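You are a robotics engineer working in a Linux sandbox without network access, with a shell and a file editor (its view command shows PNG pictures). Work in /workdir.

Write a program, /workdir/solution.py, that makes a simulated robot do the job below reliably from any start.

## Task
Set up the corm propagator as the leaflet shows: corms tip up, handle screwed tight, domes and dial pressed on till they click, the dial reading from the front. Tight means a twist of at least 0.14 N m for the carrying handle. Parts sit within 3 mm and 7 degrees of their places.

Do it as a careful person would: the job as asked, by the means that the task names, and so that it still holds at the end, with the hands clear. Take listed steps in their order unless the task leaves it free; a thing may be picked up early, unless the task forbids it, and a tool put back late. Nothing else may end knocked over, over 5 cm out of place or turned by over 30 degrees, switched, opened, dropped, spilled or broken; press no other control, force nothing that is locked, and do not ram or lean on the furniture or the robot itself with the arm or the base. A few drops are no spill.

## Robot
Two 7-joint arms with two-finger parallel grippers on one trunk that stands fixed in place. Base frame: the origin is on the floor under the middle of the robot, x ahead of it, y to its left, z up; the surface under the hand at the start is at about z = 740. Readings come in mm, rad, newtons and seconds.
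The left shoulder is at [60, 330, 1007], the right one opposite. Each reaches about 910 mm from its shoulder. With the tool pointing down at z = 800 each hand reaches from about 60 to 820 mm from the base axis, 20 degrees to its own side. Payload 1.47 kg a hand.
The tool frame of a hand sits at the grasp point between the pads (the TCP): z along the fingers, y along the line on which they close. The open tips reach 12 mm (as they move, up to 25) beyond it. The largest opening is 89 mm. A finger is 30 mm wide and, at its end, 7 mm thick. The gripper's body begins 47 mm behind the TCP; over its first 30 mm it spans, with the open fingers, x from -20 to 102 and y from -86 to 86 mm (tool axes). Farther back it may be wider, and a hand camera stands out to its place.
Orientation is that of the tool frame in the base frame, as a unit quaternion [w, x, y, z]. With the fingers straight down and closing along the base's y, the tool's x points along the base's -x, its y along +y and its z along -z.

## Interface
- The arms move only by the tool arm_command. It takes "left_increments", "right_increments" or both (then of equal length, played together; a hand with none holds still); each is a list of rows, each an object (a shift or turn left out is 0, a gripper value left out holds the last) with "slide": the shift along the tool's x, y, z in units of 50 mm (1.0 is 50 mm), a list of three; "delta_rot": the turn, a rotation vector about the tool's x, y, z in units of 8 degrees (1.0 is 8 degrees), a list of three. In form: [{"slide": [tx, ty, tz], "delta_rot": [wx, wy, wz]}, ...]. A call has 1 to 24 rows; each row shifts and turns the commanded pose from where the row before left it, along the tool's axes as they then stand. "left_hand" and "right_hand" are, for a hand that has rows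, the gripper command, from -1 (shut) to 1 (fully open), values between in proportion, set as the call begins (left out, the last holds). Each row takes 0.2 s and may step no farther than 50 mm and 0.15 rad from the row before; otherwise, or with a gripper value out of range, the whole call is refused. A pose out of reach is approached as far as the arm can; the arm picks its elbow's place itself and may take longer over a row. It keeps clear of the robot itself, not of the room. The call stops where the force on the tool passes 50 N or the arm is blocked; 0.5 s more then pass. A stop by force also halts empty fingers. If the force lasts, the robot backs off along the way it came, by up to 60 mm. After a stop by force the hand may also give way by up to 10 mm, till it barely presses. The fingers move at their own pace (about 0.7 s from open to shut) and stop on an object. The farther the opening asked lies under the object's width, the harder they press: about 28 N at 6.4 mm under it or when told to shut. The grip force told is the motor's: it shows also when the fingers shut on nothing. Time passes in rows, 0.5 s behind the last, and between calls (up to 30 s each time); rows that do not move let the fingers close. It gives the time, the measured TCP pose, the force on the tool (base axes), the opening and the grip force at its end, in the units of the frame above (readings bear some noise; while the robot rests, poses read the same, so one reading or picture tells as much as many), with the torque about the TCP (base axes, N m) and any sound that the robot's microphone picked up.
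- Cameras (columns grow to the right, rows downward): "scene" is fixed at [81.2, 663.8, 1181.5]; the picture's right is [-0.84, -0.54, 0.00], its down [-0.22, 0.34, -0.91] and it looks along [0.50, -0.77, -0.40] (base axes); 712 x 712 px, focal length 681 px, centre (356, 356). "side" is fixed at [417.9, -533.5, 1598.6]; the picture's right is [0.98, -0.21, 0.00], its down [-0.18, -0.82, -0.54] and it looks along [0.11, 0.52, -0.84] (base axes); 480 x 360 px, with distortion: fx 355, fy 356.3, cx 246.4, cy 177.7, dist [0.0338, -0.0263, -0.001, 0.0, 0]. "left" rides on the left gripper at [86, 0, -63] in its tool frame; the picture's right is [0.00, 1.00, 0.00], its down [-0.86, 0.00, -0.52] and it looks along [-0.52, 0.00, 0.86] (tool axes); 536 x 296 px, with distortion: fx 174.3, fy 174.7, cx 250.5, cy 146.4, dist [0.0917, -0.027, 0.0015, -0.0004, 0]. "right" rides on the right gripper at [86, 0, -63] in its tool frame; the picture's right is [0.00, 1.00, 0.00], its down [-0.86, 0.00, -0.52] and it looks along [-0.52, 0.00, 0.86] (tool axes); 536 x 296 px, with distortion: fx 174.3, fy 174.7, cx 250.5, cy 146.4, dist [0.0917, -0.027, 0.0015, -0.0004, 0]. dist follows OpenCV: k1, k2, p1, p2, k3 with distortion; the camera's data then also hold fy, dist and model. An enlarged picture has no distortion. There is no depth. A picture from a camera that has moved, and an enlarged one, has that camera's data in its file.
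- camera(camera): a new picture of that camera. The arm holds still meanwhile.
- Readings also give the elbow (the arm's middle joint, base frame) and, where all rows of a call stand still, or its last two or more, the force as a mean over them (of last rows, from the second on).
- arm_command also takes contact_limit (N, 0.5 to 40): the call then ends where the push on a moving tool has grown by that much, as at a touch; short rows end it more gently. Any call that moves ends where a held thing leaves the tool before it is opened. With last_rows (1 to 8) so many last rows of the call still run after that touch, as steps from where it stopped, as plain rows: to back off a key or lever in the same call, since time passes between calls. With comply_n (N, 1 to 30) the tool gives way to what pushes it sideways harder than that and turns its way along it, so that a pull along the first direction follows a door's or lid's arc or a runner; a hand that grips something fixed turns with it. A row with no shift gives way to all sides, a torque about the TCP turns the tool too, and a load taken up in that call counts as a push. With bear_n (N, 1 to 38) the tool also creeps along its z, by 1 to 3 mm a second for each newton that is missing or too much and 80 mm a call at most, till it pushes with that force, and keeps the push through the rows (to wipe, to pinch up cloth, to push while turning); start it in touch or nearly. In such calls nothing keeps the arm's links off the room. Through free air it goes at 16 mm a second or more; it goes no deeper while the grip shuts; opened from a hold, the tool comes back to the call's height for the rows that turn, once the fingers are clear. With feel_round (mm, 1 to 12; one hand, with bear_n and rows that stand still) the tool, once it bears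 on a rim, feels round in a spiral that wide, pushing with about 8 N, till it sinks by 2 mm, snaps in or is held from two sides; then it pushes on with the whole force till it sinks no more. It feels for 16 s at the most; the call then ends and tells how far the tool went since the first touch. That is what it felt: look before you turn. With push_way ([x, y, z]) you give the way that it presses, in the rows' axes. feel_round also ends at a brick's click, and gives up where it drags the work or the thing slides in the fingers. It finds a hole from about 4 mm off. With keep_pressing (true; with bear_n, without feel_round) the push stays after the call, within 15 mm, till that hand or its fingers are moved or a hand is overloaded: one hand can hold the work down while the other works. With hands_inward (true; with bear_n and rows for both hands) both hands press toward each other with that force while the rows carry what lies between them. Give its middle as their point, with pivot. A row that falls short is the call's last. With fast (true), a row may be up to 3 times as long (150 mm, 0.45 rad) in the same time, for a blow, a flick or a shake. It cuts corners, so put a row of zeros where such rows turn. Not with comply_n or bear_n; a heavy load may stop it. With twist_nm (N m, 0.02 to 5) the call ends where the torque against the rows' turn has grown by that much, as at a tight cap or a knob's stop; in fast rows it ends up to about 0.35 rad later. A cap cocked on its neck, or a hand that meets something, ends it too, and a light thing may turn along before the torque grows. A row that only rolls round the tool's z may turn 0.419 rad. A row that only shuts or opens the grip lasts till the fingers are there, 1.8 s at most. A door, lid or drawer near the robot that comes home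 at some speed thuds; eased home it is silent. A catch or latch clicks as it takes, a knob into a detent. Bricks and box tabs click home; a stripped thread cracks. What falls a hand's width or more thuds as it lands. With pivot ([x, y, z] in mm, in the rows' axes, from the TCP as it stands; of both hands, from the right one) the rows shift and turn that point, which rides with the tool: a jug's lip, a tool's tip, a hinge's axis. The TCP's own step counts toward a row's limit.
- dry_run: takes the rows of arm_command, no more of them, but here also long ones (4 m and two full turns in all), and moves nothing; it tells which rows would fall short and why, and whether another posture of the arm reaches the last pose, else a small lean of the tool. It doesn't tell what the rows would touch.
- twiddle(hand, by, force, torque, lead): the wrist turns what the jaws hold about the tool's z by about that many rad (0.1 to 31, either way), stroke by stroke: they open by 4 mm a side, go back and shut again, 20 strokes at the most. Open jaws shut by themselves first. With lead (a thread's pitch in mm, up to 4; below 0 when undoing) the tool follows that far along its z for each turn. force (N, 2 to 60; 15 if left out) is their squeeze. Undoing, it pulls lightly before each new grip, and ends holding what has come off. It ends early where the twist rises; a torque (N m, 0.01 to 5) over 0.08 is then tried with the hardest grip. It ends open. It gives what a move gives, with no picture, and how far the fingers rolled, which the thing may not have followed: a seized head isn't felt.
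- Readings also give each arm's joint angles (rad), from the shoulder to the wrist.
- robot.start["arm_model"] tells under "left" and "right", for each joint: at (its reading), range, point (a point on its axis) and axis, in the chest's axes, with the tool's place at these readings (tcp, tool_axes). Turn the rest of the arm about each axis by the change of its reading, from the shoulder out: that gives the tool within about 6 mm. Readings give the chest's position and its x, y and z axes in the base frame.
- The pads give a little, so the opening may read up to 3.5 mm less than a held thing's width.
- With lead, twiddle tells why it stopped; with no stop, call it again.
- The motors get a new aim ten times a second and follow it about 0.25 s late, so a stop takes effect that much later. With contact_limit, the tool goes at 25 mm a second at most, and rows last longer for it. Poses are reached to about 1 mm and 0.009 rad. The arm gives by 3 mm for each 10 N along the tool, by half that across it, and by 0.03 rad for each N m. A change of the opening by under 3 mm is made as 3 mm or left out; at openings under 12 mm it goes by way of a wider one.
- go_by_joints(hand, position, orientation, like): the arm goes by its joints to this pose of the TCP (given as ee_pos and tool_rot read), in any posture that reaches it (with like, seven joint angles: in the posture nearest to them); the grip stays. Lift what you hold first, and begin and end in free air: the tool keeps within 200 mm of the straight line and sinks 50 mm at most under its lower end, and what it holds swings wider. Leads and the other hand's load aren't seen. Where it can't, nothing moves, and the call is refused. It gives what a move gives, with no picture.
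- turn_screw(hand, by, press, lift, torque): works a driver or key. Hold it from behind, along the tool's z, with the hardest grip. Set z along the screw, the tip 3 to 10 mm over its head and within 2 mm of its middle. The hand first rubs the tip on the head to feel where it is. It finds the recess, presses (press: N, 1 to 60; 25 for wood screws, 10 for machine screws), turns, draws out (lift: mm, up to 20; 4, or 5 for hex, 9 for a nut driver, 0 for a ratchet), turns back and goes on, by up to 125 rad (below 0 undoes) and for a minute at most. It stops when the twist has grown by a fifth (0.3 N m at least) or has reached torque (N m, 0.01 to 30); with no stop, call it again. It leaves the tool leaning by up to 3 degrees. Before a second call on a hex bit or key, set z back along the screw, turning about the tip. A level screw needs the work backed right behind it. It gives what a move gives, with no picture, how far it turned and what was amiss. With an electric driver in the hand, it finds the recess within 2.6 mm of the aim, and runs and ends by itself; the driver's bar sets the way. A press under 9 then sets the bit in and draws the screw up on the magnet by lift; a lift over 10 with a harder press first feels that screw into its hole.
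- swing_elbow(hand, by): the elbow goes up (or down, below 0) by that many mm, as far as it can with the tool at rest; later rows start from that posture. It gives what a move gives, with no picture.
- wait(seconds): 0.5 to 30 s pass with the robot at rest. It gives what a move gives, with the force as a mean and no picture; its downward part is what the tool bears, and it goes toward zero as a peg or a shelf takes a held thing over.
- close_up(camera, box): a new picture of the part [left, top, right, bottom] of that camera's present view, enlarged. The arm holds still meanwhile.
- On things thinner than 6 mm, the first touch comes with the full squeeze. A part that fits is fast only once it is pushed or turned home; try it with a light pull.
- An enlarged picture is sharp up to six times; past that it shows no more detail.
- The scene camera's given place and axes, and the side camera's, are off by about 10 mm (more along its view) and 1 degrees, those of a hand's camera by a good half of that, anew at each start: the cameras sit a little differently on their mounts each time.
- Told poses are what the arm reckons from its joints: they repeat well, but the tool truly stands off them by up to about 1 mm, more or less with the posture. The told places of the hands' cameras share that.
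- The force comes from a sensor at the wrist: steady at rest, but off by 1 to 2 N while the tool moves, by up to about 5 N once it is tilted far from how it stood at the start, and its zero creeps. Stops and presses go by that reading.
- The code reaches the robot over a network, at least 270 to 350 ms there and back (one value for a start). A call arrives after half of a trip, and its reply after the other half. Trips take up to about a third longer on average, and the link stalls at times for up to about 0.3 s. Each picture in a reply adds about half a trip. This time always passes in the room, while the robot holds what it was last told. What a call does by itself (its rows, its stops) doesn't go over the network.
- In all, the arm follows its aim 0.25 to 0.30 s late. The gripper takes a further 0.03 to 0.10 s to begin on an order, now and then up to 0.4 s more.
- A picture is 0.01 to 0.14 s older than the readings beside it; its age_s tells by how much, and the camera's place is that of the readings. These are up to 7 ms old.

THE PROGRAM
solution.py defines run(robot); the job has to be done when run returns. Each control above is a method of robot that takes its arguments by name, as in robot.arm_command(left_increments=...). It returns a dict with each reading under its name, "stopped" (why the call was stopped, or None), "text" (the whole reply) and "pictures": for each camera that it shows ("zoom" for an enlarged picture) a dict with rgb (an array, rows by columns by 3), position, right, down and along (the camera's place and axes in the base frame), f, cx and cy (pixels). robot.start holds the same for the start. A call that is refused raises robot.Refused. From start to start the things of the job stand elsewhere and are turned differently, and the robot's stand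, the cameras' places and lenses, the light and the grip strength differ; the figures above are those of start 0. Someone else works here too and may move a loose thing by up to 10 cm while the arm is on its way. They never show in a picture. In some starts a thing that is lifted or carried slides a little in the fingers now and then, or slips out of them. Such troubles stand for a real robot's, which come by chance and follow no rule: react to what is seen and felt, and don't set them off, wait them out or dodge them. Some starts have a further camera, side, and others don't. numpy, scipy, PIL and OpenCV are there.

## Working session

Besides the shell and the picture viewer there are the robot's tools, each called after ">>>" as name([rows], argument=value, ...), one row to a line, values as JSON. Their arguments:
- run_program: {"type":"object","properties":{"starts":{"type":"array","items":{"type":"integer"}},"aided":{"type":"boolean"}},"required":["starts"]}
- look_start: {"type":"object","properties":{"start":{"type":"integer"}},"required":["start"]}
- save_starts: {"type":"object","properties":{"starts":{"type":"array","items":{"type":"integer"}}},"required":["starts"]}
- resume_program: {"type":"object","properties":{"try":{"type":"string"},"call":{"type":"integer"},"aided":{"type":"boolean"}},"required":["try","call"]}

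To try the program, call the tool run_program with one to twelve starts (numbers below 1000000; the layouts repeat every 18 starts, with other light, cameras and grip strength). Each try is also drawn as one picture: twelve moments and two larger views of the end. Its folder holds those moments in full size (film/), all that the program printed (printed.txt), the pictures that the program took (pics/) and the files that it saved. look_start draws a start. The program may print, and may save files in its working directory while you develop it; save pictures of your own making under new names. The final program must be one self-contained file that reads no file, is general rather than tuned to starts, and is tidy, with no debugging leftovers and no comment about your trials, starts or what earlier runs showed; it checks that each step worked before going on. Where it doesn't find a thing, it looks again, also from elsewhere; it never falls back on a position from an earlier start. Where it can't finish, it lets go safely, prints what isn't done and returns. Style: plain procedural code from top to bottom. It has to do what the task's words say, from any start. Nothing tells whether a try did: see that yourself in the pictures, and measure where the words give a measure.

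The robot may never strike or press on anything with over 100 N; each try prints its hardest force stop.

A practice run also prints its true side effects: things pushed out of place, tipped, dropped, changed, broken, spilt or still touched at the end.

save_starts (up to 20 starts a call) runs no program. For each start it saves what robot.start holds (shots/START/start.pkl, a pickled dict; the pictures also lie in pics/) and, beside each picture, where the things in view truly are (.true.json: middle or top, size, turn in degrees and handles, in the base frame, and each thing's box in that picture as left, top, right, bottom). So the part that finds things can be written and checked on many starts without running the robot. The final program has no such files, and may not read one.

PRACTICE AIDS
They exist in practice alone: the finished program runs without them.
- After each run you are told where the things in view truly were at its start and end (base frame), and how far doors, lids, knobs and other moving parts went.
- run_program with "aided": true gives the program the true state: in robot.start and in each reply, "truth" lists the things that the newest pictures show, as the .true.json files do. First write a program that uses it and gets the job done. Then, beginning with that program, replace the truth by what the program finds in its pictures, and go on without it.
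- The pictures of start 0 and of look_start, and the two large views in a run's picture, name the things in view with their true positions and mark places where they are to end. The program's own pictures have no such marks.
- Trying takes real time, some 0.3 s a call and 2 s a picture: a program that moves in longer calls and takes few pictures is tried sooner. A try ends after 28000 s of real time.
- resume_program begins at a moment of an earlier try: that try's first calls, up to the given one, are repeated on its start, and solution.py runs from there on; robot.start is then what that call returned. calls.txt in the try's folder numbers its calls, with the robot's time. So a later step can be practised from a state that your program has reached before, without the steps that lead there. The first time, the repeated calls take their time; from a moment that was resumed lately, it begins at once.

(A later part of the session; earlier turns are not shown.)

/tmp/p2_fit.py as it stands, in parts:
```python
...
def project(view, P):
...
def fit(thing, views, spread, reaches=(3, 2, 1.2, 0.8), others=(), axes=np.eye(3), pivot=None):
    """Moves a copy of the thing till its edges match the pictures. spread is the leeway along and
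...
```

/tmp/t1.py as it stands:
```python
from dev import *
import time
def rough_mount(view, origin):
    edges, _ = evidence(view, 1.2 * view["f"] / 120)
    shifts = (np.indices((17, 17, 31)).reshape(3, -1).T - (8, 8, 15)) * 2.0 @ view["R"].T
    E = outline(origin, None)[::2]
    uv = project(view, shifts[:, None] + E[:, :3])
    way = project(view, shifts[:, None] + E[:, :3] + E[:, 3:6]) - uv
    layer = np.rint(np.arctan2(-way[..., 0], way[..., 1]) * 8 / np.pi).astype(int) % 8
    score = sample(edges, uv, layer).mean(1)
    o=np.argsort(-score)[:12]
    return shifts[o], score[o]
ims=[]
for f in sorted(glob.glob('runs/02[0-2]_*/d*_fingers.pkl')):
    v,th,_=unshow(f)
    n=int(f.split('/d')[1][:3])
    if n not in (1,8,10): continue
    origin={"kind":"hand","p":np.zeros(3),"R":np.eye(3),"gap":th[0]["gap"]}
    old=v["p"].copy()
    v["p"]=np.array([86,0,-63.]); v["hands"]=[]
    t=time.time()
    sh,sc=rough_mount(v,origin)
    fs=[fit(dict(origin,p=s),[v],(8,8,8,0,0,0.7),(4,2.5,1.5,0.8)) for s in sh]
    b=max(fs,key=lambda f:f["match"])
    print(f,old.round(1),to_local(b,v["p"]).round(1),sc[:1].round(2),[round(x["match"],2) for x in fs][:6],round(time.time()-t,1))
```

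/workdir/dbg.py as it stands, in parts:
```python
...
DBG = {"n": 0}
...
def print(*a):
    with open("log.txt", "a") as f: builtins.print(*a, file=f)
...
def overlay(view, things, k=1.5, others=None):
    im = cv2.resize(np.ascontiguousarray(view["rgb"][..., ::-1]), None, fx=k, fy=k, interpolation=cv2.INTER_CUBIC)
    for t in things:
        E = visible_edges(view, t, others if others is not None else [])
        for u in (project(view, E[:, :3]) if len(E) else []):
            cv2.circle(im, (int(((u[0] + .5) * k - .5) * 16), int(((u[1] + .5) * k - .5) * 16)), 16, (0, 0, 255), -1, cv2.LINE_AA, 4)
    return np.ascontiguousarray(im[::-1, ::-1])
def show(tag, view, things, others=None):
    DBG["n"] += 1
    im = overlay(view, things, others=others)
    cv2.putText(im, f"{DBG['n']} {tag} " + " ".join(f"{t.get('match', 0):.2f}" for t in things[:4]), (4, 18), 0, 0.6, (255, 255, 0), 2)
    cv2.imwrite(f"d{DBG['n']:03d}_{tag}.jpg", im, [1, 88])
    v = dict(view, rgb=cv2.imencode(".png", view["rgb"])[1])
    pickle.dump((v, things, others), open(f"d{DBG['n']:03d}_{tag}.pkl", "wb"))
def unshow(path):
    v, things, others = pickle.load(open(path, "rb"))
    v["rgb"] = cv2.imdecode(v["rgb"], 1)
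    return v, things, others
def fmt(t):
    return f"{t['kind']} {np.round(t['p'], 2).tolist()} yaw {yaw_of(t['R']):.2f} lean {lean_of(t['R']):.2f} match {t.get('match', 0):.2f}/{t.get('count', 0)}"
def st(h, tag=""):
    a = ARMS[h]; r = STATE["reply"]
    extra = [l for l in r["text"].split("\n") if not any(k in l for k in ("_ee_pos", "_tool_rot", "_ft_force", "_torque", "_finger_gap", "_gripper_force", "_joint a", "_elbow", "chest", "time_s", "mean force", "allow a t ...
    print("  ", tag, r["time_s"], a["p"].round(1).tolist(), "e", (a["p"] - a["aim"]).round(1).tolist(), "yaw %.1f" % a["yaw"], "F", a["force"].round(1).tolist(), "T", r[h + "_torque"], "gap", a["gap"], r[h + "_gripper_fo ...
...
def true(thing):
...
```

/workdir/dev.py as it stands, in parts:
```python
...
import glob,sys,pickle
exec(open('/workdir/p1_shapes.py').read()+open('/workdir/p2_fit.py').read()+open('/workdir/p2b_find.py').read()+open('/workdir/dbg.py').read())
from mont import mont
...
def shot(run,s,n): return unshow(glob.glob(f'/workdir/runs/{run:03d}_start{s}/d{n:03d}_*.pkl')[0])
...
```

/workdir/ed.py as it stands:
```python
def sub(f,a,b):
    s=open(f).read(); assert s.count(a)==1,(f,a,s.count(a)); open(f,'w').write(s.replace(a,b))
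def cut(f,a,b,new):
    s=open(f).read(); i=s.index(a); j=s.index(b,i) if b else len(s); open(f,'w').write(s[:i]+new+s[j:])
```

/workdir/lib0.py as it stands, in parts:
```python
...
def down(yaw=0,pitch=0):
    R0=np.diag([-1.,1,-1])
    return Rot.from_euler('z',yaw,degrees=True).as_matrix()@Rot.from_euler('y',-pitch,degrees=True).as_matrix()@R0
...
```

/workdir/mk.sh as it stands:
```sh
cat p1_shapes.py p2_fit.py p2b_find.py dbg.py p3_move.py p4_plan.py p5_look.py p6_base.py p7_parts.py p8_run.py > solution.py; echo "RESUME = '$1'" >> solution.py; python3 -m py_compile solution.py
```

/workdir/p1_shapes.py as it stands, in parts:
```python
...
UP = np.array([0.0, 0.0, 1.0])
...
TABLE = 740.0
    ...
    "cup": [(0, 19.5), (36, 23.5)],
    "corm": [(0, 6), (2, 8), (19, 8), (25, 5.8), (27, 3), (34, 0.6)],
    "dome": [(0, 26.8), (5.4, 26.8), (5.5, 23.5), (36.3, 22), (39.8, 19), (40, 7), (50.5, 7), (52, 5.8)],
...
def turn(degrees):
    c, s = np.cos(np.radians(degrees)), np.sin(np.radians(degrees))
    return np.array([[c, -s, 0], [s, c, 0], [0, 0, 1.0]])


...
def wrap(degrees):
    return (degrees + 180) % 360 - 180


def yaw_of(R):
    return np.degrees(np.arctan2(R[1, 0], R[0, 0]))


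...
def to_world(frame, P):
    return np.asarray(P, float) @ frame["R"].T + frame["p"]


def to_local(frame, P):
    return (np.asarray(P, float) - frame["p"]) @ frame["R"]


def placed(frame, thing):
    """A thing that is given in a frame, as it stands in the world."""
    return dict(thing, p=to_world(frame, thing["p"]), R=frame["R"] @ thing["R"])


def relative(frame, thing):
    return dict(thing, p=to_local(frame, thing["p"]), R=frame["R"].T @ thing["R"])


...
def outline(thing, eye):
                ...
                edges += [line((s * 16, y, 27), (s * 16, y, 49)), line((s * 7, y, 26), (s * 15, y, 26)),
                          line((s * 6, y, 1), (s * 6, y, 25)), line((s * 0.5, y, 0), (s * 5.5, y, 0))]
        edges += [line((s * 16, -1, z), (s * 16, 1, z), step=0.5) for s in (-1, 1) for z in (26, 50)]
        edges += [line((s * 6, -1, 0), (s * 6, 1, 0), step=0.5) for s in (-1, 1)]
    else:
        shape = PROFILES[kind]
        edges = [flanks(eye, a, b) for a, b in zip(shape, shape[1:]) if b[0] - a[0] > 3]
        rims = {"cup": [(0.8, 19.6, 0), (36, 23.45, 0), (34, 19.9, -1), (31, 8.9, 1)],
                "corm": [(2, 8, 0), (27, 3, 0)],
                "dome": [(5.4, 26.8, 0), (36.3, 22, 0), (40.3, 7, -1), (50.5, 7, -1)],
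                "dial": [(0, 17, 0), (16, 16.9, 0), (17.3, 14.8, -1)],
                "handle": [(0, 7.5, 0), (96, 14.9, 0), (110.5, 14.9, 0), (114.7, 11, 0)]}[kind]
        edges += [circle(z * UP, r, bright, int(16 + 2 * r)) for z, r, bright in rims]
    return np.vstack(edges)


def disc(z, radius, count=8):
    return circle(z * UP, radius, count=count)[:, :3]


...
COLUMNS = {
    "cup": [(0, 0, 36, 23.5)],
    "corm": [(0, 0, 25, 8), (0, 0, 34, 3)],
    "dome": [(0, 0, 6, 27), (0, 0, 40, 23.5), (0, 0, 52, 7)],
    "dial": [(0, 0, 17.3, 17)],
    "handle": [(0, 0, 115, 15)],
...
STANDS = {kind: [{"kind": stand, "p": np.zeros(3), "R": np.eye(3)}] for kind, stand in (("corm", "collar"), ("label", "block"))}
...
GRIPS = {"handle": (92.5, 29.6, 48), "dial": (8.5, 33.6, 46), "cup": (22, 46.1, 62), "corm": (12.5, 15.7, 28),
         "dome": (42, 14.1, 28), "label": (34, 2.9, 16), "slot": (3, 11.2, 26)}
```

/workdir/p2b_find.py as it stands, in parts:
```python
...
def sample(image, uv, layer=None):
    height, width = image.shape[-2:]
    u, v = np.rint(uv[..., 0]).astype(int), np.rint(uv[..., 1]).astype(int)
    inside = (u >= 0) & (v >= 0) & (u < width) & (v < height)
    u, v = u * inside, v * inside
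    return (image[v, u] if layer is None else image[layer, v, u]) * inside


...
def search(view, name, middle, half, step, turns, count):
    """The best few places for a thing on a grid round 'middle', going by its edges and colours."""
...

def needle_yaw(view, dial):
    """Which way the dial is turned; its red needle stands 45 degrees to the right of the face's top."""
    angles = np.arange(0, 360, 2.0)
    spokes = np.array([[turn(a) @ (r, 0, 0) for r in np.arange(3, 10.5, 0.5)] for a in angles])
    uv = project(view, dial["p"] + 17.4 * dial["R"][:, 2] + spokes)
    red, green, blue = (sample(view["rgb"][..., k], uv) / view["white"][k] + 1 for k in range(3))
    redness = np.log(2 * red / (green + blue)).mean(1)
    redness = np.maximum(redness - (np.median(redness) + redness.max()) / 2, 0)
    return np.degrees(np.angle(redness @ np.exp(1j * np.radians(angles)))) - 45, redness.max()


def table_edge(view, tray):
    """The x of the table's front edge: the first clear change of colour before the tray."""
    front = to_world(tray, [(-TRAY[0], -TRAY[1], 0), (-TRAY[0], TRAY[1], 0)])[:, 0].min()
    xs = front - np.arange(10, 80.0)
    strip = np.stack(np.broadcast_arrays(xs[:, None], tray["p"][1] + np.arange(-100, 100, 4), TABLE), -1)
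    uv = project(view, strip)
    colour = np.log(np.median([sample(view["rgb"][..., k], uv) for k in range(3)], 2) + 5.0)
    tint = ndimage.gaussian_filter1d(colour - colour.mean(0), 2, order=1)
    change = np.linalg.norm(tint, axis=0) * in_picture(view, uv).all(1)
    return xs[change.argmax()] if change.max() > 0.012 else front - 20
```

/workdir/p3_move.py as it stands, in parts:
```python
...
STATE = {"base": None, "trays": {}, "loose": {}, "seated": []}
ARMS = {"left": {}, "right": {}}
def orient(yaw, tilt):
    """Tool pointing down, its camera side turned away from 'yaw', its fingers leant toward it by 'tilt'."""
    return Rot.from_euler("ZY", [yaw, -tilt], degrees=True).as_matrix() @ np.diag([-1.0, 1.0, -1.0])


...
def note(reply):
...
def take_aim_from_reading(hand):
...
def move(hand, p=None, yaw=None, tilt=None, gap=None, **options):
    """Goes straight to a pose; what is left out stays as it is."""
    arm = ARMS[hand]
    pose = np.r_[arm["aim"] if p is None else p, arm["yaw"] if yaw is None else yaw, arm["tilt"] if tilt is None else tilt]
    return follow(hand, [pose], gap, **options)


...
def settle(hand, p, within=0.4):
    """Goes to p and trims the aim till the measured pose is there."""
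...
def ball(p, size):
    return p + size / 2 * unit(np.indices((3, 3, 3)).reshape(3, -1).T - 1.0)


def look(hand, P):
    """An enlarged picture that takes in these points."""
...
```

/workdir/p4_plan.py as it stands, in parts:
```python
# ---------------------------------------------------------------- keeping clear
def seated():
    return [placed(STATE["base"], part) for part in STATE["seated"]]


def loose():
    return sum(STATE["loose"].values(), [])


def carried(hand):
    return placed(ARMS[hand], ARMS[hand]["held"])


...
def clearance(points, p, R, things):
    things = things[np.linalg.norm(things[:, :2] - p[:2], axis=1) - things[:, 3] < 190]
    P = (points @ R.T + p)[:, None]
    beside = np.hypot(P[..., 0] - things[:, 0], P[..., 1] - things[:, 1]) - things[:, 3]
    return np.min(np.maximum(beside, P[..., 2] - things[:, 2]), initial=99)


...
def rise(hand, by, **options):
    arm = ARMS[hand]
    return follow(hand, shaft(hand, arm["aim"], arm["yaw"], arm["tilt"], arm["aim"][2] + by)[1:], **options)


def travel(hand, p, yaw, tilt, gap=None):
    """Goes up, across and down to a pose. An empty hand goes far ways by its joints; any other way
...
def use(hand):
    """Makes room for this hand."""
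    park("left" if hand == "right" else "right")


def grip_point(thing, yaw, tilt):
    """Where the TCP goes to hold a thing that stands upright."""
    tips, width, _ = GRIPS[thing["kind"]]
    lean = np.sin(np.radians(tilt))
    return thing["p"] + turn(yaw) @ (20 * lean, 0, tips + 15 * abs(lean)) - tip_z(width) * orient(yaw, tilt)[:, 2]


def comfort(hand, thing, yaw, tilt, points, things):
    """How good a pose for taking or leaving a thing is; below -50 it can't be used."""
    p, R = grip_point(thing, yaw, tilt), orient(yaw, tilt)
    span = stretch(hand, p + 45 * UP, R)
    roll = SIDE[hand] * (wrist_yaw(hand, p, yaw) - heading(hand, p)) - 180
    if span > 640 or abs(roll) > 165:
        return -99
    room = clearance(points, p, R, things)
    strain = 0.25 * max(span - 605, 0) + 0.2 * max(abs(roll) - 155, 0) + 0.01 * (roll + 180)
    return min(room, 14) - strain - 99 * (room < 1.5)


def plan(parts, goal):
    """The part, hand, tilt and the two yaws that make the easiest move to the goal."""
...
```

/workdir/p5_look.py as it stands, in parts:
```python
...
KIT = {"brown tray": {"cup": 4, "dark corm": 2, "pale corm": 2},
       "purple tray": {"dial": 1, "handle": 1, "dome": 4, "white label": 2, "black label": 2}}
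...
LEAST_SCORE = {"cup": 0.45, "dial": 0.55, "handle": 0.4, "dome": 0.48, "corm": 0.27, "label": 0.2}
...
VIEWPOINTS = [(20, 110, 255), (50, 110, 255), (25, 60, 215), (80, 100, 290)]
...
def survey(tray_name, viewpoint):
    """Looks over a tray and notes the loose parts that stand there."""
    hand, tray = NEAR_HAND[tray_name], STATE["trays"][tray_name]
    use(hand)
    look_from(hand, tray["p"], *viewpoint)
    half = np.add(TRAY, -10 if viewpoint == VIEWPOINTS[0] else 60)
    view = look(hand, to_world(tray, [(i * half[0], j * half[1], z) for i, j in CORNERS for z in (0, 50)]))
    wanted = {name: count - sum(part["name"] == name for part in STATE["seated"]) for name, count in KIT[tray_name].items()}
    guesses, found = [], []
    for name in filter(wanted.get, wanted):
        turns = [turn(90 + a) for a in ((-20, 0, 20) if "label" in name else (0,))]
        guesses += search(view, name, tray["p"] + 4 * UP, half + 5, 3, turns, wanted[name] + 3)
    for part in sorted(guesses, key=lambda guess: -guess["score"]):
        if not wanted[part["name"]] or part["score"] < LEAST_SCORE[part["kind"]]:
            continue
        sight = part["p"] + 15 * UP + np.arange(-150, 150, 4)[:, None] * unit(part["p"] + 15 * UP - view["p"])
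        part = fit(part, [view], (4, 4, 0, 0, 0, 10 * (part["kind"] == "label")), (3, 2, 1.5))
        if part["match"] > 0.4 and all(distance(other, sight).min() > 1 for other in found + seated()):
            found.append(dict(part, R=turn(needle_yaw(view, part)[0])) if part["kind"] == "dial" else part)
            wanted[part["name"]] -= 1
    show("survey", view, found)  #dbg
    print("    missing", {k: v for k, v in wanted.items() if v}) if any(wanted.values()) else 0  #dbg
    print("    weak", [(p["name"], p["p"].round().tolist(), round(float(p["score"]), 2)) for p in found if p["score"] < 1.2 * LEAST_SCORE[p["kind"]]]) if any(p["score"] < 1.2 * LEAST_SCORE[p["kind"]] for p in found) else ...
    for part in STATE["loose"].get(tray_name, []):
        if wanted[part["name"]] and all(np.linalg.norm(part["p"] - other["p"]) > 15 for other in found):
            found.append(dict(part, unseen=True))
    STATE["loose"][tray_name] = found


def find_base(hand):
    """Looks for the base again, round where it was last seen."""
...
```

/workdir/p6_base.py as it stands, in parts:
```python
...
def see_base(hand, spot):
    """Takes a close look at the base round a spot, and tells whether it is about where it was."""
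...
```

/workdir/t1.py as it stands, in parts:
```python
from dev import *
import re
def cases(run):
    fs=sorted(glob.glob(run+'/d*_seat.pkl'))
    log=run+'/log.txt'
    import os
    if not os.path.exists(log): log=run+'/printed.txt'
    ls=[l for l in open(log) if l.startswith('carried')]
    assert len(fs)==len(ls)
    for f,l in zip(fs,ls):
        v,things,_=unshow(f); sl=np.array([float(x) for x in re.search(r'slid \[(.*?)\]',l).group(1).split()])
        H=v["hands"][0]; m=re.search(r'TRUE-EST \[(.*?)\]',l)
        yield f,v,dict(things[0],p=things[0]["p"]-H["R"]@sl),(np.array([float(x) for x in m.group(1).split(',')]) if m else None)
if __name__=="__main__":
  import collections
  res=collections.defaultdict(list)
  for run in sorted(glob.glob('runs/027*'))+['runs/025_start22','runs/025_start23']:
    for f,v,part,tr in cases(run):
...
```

View /workdir/v/a.png

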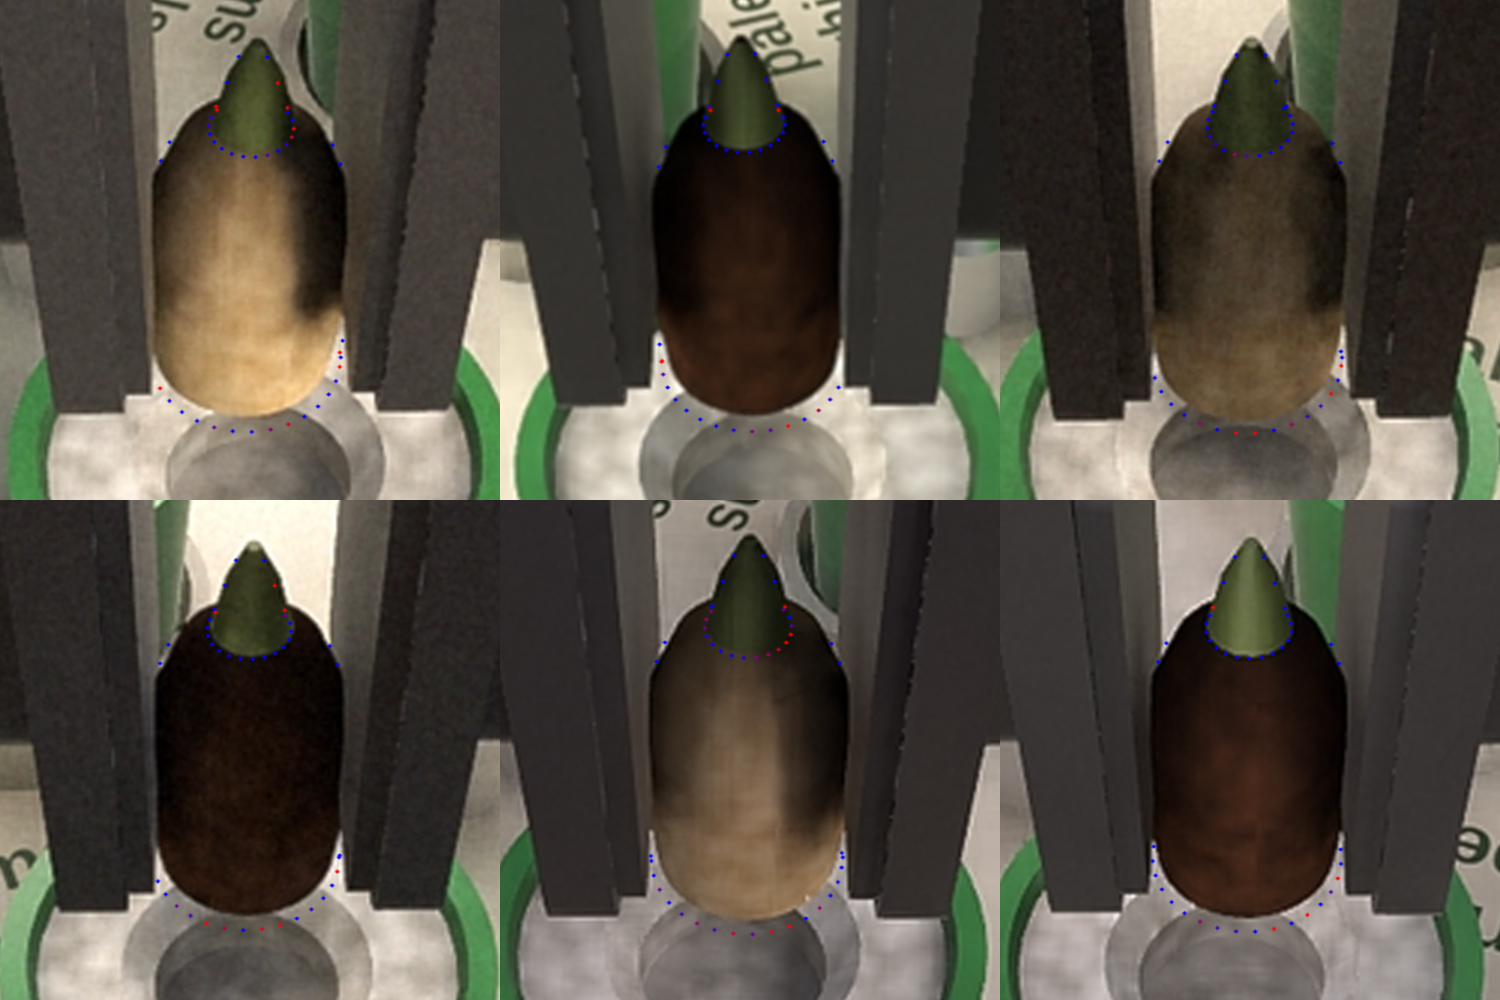

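View /workdir/v/b.png

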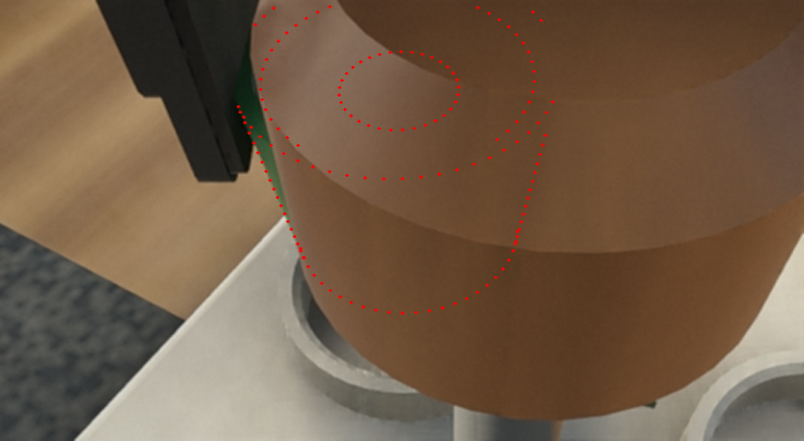

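```bash
cd /workdir; cat > t2.py <<'E'
from t1 import *
import dev
data=[]
for run in sorted(glob.glob('runs/027*')):
    for f,v,part,tr in cases(run):
        if part["kind"]=="corm": data.append((v,part))
src=open('p1_shapes.py').read()
for z,r,extra in [(2,8,''),(3.5,8,''),(4,8,''),(3,7.6,''),(2.5,7.3,''),(2,7,''),(3,7.6,', (22.5, 7, 0)'),(3,7.6,', (24, 6.2, 0)')]:
    exec(src.replace('"corm": [(2, 8, 0), (27, 3, 0)]',f'"corm": [({z}, {r}, 0), (27, 3, 0){extra}]').replace('"corm": [(0, 6), (2, 8), (19, 8)',f'"corm": [(0, 6), ({z}, {r}), (6, 8), (19, 8)'),dev.__dict__)
    out=[]
    for v,part in data:
        fits=[fit(dict(part,p=part["p"]-dz*UP),[v],(0.2,0.2,2,0,0,0),(2,1.2,0.8)) for dz in (0,3,6)]
        b=max(fits,key=lambda f:f["match"]); out.append((part["p"][2]-b["p"][2],b["match"],b["count"],max([f["match"] for f in fits if abs(f["p"][2]-part["p"][2])>2.5],default=0)))
    out=np.array(out); print(z,r,extra,"dz mean %.2f sd %.2f max %.1f match %.2f min %.2f count %d wrong max %.2f"%(out[:,0].mean(),out[:,0].std(),abs(out[:,0]).max(),out[:,1].mean(),out[:,1].min(),out[:,2].mean(),out[:,3].max()))
E
python3 t2.py
```

```text
2 8  dz mean -0.23 sd 1.40 max 6.2 match 0.78 min 0.59 count 41 wrong max 0.80
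3.5 8  dz mean -0.38 sd 0.28 max 1.0 match 0.93 min 0.78 count 43 wrong max 0.70
4 8  dz mean -0.15 sd 0.27 max 0.7 match 0.94 min 0.74 count 43 wrong max 0.74
3 7.6  dz mean -0.29 sd 0.26 max 0.9 match 0.93 min 0.74 count 40 wrong max 0.79
2.5 7.3  dz mean -0.30 sd 0.26 max 0.9 match 0.93 min 0.75 count 42 wrong max 0.79
2 7  dz mean -0.28 sd 0.27 max 0.9 match 0.93 min 0.71 count 42 wrong max 0.76
3 7.6 , (22.5, 7, 0) dz mean -0.21 sd 0.23 max 0.7 match 0.78 min 0.64 count 60 wrong max 0.75
3 7.6 , (24, 6.2, 0) dz mean -0.19 sd 0.24 max 0.6 match 0.79 min 0.64 count 60 wrong max 0.75
```

```bash
cd /workdir; python3 - <<'E'
from ed import *
sub('p1_shapes.py','"corm": [(2, 8, 0), (27, 3, 0)]','"corm": [(4, 8, 0), (27, 3, 0)]')
sub('p1_shapes.py','"corm": [(0, 6), (2, 8), (19, 8)','"corm": [(0, 6), (4, 8), (19, 8)')
E
cat > t2.py <<'E'
from t1 import *
for run in sorted(glob.glob('runs/027*'))+['runs/025_start22','runs/025_start23']:
    for f,v,part,tr in cases(run):
        if part["kind"]=="dial":
            fits=[fit(dict(part,p=part["p"]-dz*UP),[v],(0.2,0.2,2,0,0,0),(2,1.2,0.8)) for dz in (0,3,6)]
            b=max(fits,key=lambda f:f["match"]); y,r=needle_yaw(v,b)
            c=fit(b,[v],(1,1,1,0,0,0),(1.2,0.8)); y2,r=needle_yaw(v,c)
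            print(f,"%.1f %.1f %.2f"%(wrap(y-yaw_of(part["R"])),wrap(y2-yaw_of(part["R"])),r))
E
python3 t2.py; grep -h "^see base" runs/027*/log.txt | sed 's/.*match //' | sort | head -5;  grep -h "^DONE" runs/027*/log.txt | sed 's/DONE \(.*\) \[[-0-9., ]*\] yaw [-0-9.]* lean \([0-9.]*\) match \([0-9.]*\)\/\([0-9]*\) off \(\[[^]]*\]\) twist \([-0-9.]*\).*/\3 \4 \1 lean \2 \5 \6/' | sort | head -14; grep -h "^DONE dial" runs/027*/log.txt | cut -c1-150; grep -h "^near" runs/027*/log.txt | sed 's/.*match //' | sort | head -5;
```

```text
runs/027_start18/d027_seat.pkl 1.3 1.5 0.08
runs/027_start18/d029_seat.pkl 0.1 1.0 0.08
runs/027_start18/d031_seat.pkl 1.5 2.6 0.08
runs/027_start18/d033_seat.pkl 1.4 2.4 0.07
runs/027_start19/d027_seat.pkl -0.6 -0.5 0.10
runs/027_start20/d027_seat.pkl 0.0 -0.6 0.13
runs/027_start21/d027_seat.pkl -0.9 -0.9 0.14
runs/027_start22/d027_seat.pkl -138.2 -137.7 0.03
runs/027_start23/d027_seat.pkl -0.4 -0.5 0.17
runs/025_start22/d030_seat.pkl -0.7 -0.3 0.28
runs/025_start23/d027_seat.pkl 1.0 0.8 0.17
0.69/389 moved [ 0.2 -0.9 -1.2]
0.72/443 moved [ 0.2 -0.3 -0.9]
0.73/331 moved [ 1.1 -0.5  0.1]
0.73/428 moved [ 0.3  0.5 -0.1]
0.74/374 moved [-0.8  0.2 -0.2]
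0.59 75 white label label lean 1.33 [ 1.4 -1.2  0.5] 0.0
0.67 105 dial dial lean 3.74 [-2.2 -1.2 -1.2] -14.9
0.68 75 white label label lean 2.32 [ 3.1 -0.5  0.1] 0.0
0.68 87 white label label lean 0.97 [ 1.  -0.8  0.1] 0.0
0.71 75 white label label lean 3.04 [ 2.5 -1.1  0.3] 0.0
0.72 84 black label label lean 1.88 [-1.4 -0.2 -0.2] 0.0
0.73 98 black label label lean 1.84 [ 2.  -0.1 -0.4] 0.0
0.75 220 dome dome lean 1.17 [-0.3  0.1  0.6] 0.0
0.75 220 dome dome lean 2.17 [-1.4  0.4  1.1] 0.0
0.76 220 dome dome lean 0.04 [-0.8  0.6  0.4] 0.0
0.77 220 dome dome lean 1.74 [-0.6  0.   0.7] 0.0
0.77 221 dome dome lean 0.10 [0.1 0.6 1.1] 0.0
0.77 98 black label label lean 0.37 [-1.  -1.7  0.1] 0.0
0.78 220 dome dome lean 0.03 [ 0.2 -0.7  1.2] 0.0
DONE dial dial [421.88, -3.12, 753.48] yaw -90.05 lean 3.74 match 0.67/105 off [-2.2 -1.2 -1.2] twist -14.9 
DONE dial dial [423.11, 47.56, 755.42] yaw -89.76 lean 0.12 match 1.00/110 off [0.  0.1 0.3] twist 0.6 
DONE dial dial [429.2, 0.69, 755.67] yaw -89.69 lean 0.13 match 0.99/107 off [0.6 0.3 0.3] twist 0.0 
DONE dial dial [442.95, -48.93, 755.68] yaw -91.47 lean 0.22 match 0.95/107 off [0.6 0.3 0.6] twist 0.4 
DONE dial dial [532.6, -1.41, 756.17] yaw -91.49 lean 0.25 match 0.93/109 off [0.4 0.2 0.4] twist 0.5 
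DONE dial dial [495.31, 99.19, 755.29] yaw -89.72 lean 0.16 match 0.99/108 off [0.4 0.2 0.5] twist 0.5 
0.61/95 off [-0.   0.1 -0.1] TRUE-EST [-14.4, -0.1, 16.2] yaw -91.0 tilt 0
0.66/30 off [-0.1  0.3 -0.1] TRUE-EST [-15.2, -0.7, 16.0] yaw -90.0 tilt 0
0.69/118 off [ 0.2  0.1 -0. ] TRUE-EST [-14.8, 0.2, 17.5] yaw -90.0 tilt 0
0.69/118 off [-0.1 -0.1 -0. ] TRUE-EST [-15.8, -0.1, 16.4] yaw -90.0 tilt 0
0.70/127 off [ 0. -0. -0.] TRUE-EST [-15.5, 0.0, 16.7] yaw -90.0 tilt 0
```

```bash
cd /workdir; cat > t2.py <<'E'
from dev import *
ims=[]
for run in sorted(glob.glob('runs/027*'))+sorted(glob.glob('runs/025*')):
    out=[]
    for tag in ('survey','hover','done'):
        for f in sorted(glob.glob(run+f'/d0[0-3]*_{tag}.pkl')):
            v,things,_=unshow(f)
            for t in things:
                if t["kind"]=="dial":
                    y,r=needle_yaw(v,t); out.append("%s %.1f/%.2f"%(tag[0],wrap(y),r))
    print(run[5:],*out)
v,_,_=shot(27,22,27); cv2.imwrite('v/a.png',overlay(v,[]))
E
python3 t2.py
```

```text
027_start18 s -91.0/0.09 s -91.0/0.10 s -91.9/0.09 h -92.4/0.40 d -105.0/0.11
027_start19 s -90.9/0.15 s -91.3/0.19 s -90.5/0.18 h -91.4/0.57 d -89.2/0.28
027_start20 s -91.4/0.19 s -91.4/0.19 s -91.7/0.18 h -91.2/0.57 d -89.6/0.30
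027_start21 s -93.3/0.03 s -93.5/0.06 s -93.2/0.05 h -91.6/0.28 d -91.1/0.28
027_start22 s -91.7/0.11 s -91.8/0.10 s -92.5/0.11 h -92.0/0.47 d -90.9/0.29
027_start23 s -91.1/0.13 s -91.6/0.14 s -92.1/0.13 h -91.7/0.53 d -89.2/0.37
025_start18 s -91.0/0.09
025_start19 s -90.9/0.17
025_start20 s -92.1/0.20 s -91.3/0.18 s -91.7/0.21 h -91.8/0.56 d -88.7/0.31
025_start22 s -91.4/0.10 s -92.5/0.10 s -92.4/0.08 s -93.9/0.11 h 158.5/0.01 h 158.5/0.01 h -94.9/0.40 d -90.5/0.50
025_start23 s -91.8/0.14 s -92.1/0.14 s -92.1/0.13 h -91.5/0.51 d -89.3/0.34
025_start31 s -91.3/0.19 s -91.9/0.18 s -91.2/0.20 h -91.7/0.54 d -89.1/0.41
```

View /workdir/v/a.png

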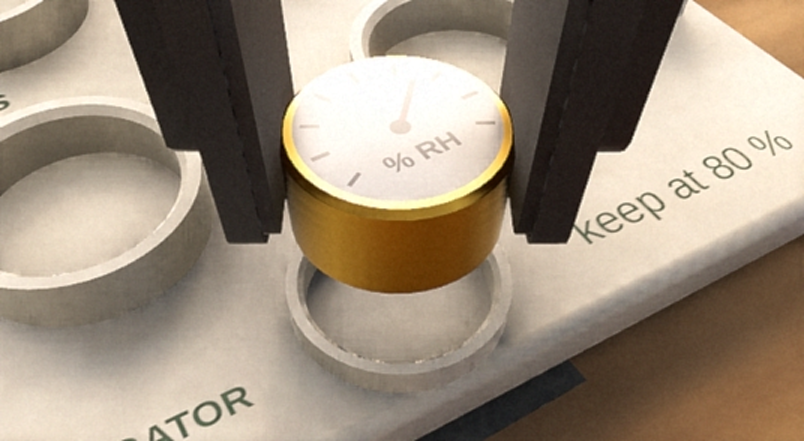

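```bash
cd /workdir; cat > p7_parts.py <<'E'


# ---------------------------------------------------------------- taking and fitting a part
# How high over its seat a part's foot meets the mouth of the seat, and under what height it is surely inside.
MOUTHS = {"handle": (12, 8.5), "dial": (6, 3.5), "cup": (11, 5.5), "corm": (8, 4), "dome": (6, 3.5), "label": (16, 8)}
# Where to try a seat, one after the other: along the pads and across them.
TRIES = [(0, 0), (0, 0), (1.2, 0), (-1.2, 0), (0, 1), (0, -1), (2.5, 0), (-2.5, 0), (4, 0), (-4, 0)]


def extent(part, margin):
    """Points round a part, to aim a picture by."""
    top = max(column[2] for column in COLUMNS[part["kind"]])
    return ball(to_world(part, top / 2 * UP), max(top, 45) + margin)


def holding(hand):
    arm = ARMS[hand]
    return bool(arm.get("held")) and abs(arm["gap"] - GRIPS[arm["held"]["kind"]][1]) < 2.5


def turn_between(part, goal):
    """The turn that a keyed part needs to stand like the goal."""
    angle = yaw_of(goal["R"]) - yaw_of(part["R"])
    return {"dial": wrap(angle), "label": wrap(2 * angle) / 2}.get(part["kind"], 0)


def see_part(hand, part, others):
    """A loose part as a close look shows it, or None if it isn't there."""
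    view, spread = look(hand, extent(part, 35)), (3, 3, 0.1, 0, 0, 8 * (part["kind"] == "label"))
    for stand in (STANDS.get(part["kind"], []), []):
        fits = [fit(dict(part, p=p, parts=stand), [view], spread, (4, 2.5, 1.5, 0.8), others)
                for p in part["p"] + np.r_[disc(0, 4, 4), [(0, 0, 0)]]]
        seen = dict(max(fits, key=lambda one: one["match"]), parts=[])
        score = search(view, part["name"], seen["p"], (0, 0), 2, [seen["R"]], 1)[0]["score"]
        show("hover", view, [dict(seen, parts=stand)], others); print("hover", part["name"], "%.2f" % score, fmt(seen), "moved", (seen["p"] - part["p"]).round(1), true(seen))  #dbg
        if seen["match"] > 0.62 and score > 0.6 * LEAST_SCORE[part["kind"]]:
            return read_dial(view, seen) if part["kind"] == "dial" else seen
    return None


def pick(hand, part, yaw, tilt):
    """Takes up a loose part, if a close look finds it where it was seen."""
    arm, kind = ARMS[hand], part["kind"]
    others = [other for other in loose() + seated() if other is not part]
    use(hand)
    if not travel(hand, grip_point(part, yaw, tilt) + 40 * UP, yaw, tilt, GRIPS[kind][2]):
        return False
    seen = see_part(hand, part, others)
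    if not seen:
        return False
    yaw = arm["yaw"] + turn_between(part, seen)
    p = grip_point(seen, yaw, tilt)
    move(hand, p + 32 * UP, yaw)
    settle(hand, p + 32 * UP)
    if move(hand, p, step=4, contact_limit=4)["stopped"]:
        st(hand, "bumped")  #dbg
        rise(hand, 40)
        return False
    move(hand, gap=0)
    st(hand, "shut")  #dbg
    arm["held"] = dict(relative(arm, seen), origin=(seen, yaw))
    arm["held"]["p"][1] = 0
    if kind == "label":
        arm["held"]["R"] = arm["R"].T @ turn(np.degrees(np.arctan2(-arm["R"][0, 1], arm["R"][1, 1])))
    if not holding(hand):
        let_go(hand)
        return False
    STATE["loose"] = {tray: [other for other in parts if other is not part] for tray, parts in STATE["loose"].items()}
    rise(hand, 30, step=8)
    return True


def let_go(hand):
    kind = ARMS[hand].pop("held")["kind"]
    move(hand, gap=GRIPS[kind][2])
    rise(hand, 40, step=10)


def carry(hand, p, yaw):
    """Brings the foot of the held part to p, and tells whether the part is still in the fingers."""
    arm = ARMS[hand]
    travel(hand, p - orient(yaw, arm["tilt"]) @ arm["held"]["p"], yaw, arm["tilt"])
    return holding(hand)


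def lower(hand, goal, height, limit):
    """Lowers the held part to that height over the goal, or till it meets something. Tells its height then."""
    arm = ARMS[hand]
    move(hand, arm["aim"] + (goal["p"][2] + height - carried(hand)["p"][2]) * UP, step=1.3, contact_limit=limit)
    st(hand, "lower %s" % (carried(hand)["p"] - goal["p"]).round(1))  #dbg
    return carried(hand)["p"][2] - goal["p"][2]


def put_back(hand):
    """Sets the held part down where it was taken from."""
    origin, yaw = ARMS[hand]["held"]["origin"]
    if holding(hand) and carry(hand, origin["p"] + 30 * UP, yaw):
        settle(hand, ARMS[hand]["p"] + origin["p"] + 24 * UP - carried(hand)["p"])
        lower(hand, origin, -4, 4)
    let_go(hand)


def see_seat(hand, seat):
    """Where the seat is now, by a close look from over it. Notes how far the held part has slid down."""
    arm, goal = ARMS[hand], placed(STATE["base"], seat)
    view = look(hand, np.r_[extent(carried(hand), 12), ball(goal["p"], 55)])
    part = carried(hand)
    fits = [fit(dict(part, p=part["p"] - slide * UP), [view], (0.2, 0.2, 2, 0, 0, 0), (2, 1.2, 0.8), seated())
            for slide in (0, 3, 6, 9)]
    slid = max(fits, key=lambda one: one["match"] - 0.02 * abs(part["p"][2] - one["p"][2]))
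    print("carried", fmt(slid), "slid %.1f" % (part["p"][2] - slid["p"][2]), true(part))  #dbg
    if slid["match"] > 0.7 and slid["count"] > 20 and slid["p"][2] < part["p"][2] - 1.2:
        arm["held"]["p"] = to_local(arm, np.r_[part["p"][:2], slid["p"][2]])
    cups = [cup for cup in seated() if cup["kind"] == "cup" and np.linalg.norm((cup["p"] - goal["p"])[:2]) < 10]
    holder = cups[0] if cups else dict(STATE["base"], parts=[])
    others = [other for other in seated() if not cups or np.linalg.norm((other["p"] - holder["p"])) > 1]
    near = fit(holder, [view], (1, 1, 0.2, 0, 0, 0), (2, 1.2, 0.8), others + [carried(hand)] + [STATE["base"]] * len(cups))
    print("near", fmt(near), "off", (near["p"] - holder["p"]).round(1), true(near)); show("seat", view, [slid, near])  #dbg
    goal["p"] += (near["p"] - holder["p"]) * (near["match"] > 0.5)
    goal["p"][2] = TABLE + seat["p"][2]
    return goal


def screw_in(hand, goal):
    """Starts the handle on its thread, and tells whether a light pull finds it caught."""
    arm = ARMS[hand]
    move(hand, yaw=arm["yaw"] - 300, bear_n=4, twist_nm=0.1)
    st(hand, "rolled %s" % (carried(hand)["p"] - goal["p"]).round(1))  #dbg
    caught = move(hand, arm["aim"] + 5 * UP, step=1, contact_limit=3)["stopped"]
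    st(hand, "pulled")  #dbg
    return bool(caught) and holding(hand)


def tighten(hand):
    for _ in range(4):
        reply = note(STATE["robot"].twiddle(hand=hand, by=12, force=15, torque=0.22, lead=1.5))
        take_aim_from_reading(hand)
        st(hand, "twiddle")  #dbg
        if reply["stopped"]:
            return "rose to the torque" in reply["stopped"]
    return False


def push_home(hand, goal):
    """Lowers the held part into its seat and tells whether it went home."""
    kind = goal["kind"]
    mouth, inside = MOUTHS[kind]
    settle(hand, ARMS[hand]["p"] + goal["p"] + (mouth + 4) * UP - carried(hand)["p"])
    height = lower(hand, goal, -4, 3)
    if height > 1.5 and kind != "handle":
        height = lower(hand, goal, -5, 7)
    if height > inside or not holding(hand):
        return False
    if kind == "handle":
        return screw_in(hand, goal)
    if kind in ("dial", "dome") and "snap" not in STATE["reply"]["text"]:
        lower(hand, goal, -14, 26)
        return "snap" in STATE["reply"]["text"]
    return True


def insert(hand, seat, yaw):
    """Carries the held part to its seat and fits it there; where it meets the rim, it lifts and tries anew."""
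    arm, kind = ARMS[hand], seat["kind"]
    hover = (45 if kind == "dome" else MOUTHS[kind][0] + 15) * UP
    for along, across in TRIES:
        for _ in range(3):
            spot = to_world(STATE["base"], seat["p"])
            if not carry(hand, spot + hover, yaw):
                return False
            if see_base(hand, spot):
                break
            find_base(hand)
        else:
            return False
        goal = see_seat(hand, seat)
        goal["p"] += turn(arm["yaw"]) @ (along, across, 0)
        move(hand, yaw=arm["yaw"] + turn_between(carried(hand), goal))
        move(hand, arm["aim"] + goal["p"] + hover - carried(hand)["p"])
        home = push_home(hand, goal)
        move(hand, arm["p"])
        if home:
            return True
        print("RETRY", seat["name"], along, across)  #dbg
        rise(hand, goal["p"][2] + hover[2] - carried(hand)["p"][2], step=5)
    return False


def in_seat(hand, seat):
    """Looks whether a part sits as it should."""
    goal = placed(STATE["base"], seat)
    view = look(hand, extent(goal, 25))
    others = seated() + [STATE["base"]]
    part = fit(goal, [view], (2, 2, 1, 2, 2, 2 * (seat["kind"] == "label")), (3, 2, 1.2, 0.8), others)
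    twist = wrap(yaw_of(read_dial(view, part)["R"]) - yaw_of(goal["R"])) if seat["kind"] == "dial" else 0
    show("done", view, [part], others); print("DONE", seat["name"], fmt(part), "off", (part["p"] - goal["p"]).round(1), "twist %.1f" % twist, true(part))  #dbg
    return part["match"] > 0.5 and np.linalg.norm(part["p"] - goal["p"]) < 3 and abs(twist) < 5


def fit_part(name, spot):
    seat = {"name": name, "kind": name.split()[-1], "p": np.array(spot, float), "R": np.eye(3)}
    tray = next(tray for tray in KIT if name in KIT[tray])
    print("=====", name, spot, STATE["reply"]["time_s"])  #dbg
    for viewpoint in VIEWPOINTS[:1] + VIEWPOINTS * 2:
        survey(tray, viewpoint)
        choice = plan([part for part in loose() if part["name"] == name and not part.get("unseen")], placed(STATE["base"], seat))
        if not choice:
            continue
        part, hand, tilt, yaw, goal_yaw = choice
        if not pick(hand, part, yaw, tilt):
            continue
        if not insert(hand, seat, goal_yaw):
            if not holding(hand):  #dbg
                print("LOST", name, ARMS[hand]["p"], STATE["reply"]["text"][-300:])  #dbg
                show("lost", look(hand, ball(np.r_[ARMS[hand]["p"][:2], 760], 300)), [])  #dbg
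                print([t for t in (DBG["truth"]["things"] if isinstance(DBG["truth"], dict) else DBG["truth"] or []) if t.get("tilt", 0) > 3])  #dbg
            put_back(hand)
            continue
        if name == "handle" and not tighten(hand):
            raise RuntimeError("the handle isn't tight")
        let_go(hand)
        if name == "handle":
            STATE["seated"].append(seat)
            return find_base(hand)
        ok = in_seat(hand, seat)
        STATE["seated"].append(seat)
        return
    print("SKIPPED", name)
E
python3 - <<'E'
from ed import *
cut('p2b_find.py','def needle_yaw(','def table_edge(','''def read_dial(view, dial):
    """The dial, turned as its red needle shows, unless an earlier look showed the needle more clearly.
    The needle stands 46.5 degrees to the right of the face's top."""
    angles = np.arange(0, 360, 2.0)
    spokes = np.array([[turn(a) @ (r, 0, 0) for r in np.arange(3, 10.5, 0.5)] for a in angles])
    uv = project(view, dial["p"] + 17.4 * dial["R"][:, 2] + spokes)
    red, green, blue = (sample(view["rgb"][..., k], uv) / view["white"][k] + 1 for k in range(3))
    redness = np.log(2 * red / (green + blue)).mean(1)
    redness = np.maximum(redness - (np.median(redness) + redness.max()) / 2, 0)
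    if redness.max() < dial.get("needle", 0):
        return dial
    needle = np.degrees(np.angle(redness @ np.exp(1j * np.radians(angles))))
    return dict(dial, R=turn(needle - 43.5), needle=redness.max())


''')
sub('p5_look.py','dict(part, R=turn(needle_yaw(view, part)[0])) if part["kind"] == "dial" else part','read_dial(view, part) if part["kind"] == "dial" else part')
sub('p4_plan.py','''    return min(room, 14) - strain - 99 * (room < 1.5)
''','''    blind = 0.4 * np.clip(12 - clearance(SIGHT, p, R, things), 0, 20)
    return min(room, 14) - strain - blind - 99 * (room < 1.5)
''')
sub('p4_plan.py','''def seated():''','''# The hand camera's line of sight to the grip while the hand hovers, in the tool frame.
SIGHT = np.linspace((86, 0, -88), (35, 0, -15), 10)


def seated():''')
E
sh mk.sh
```

```text
(no output)
```

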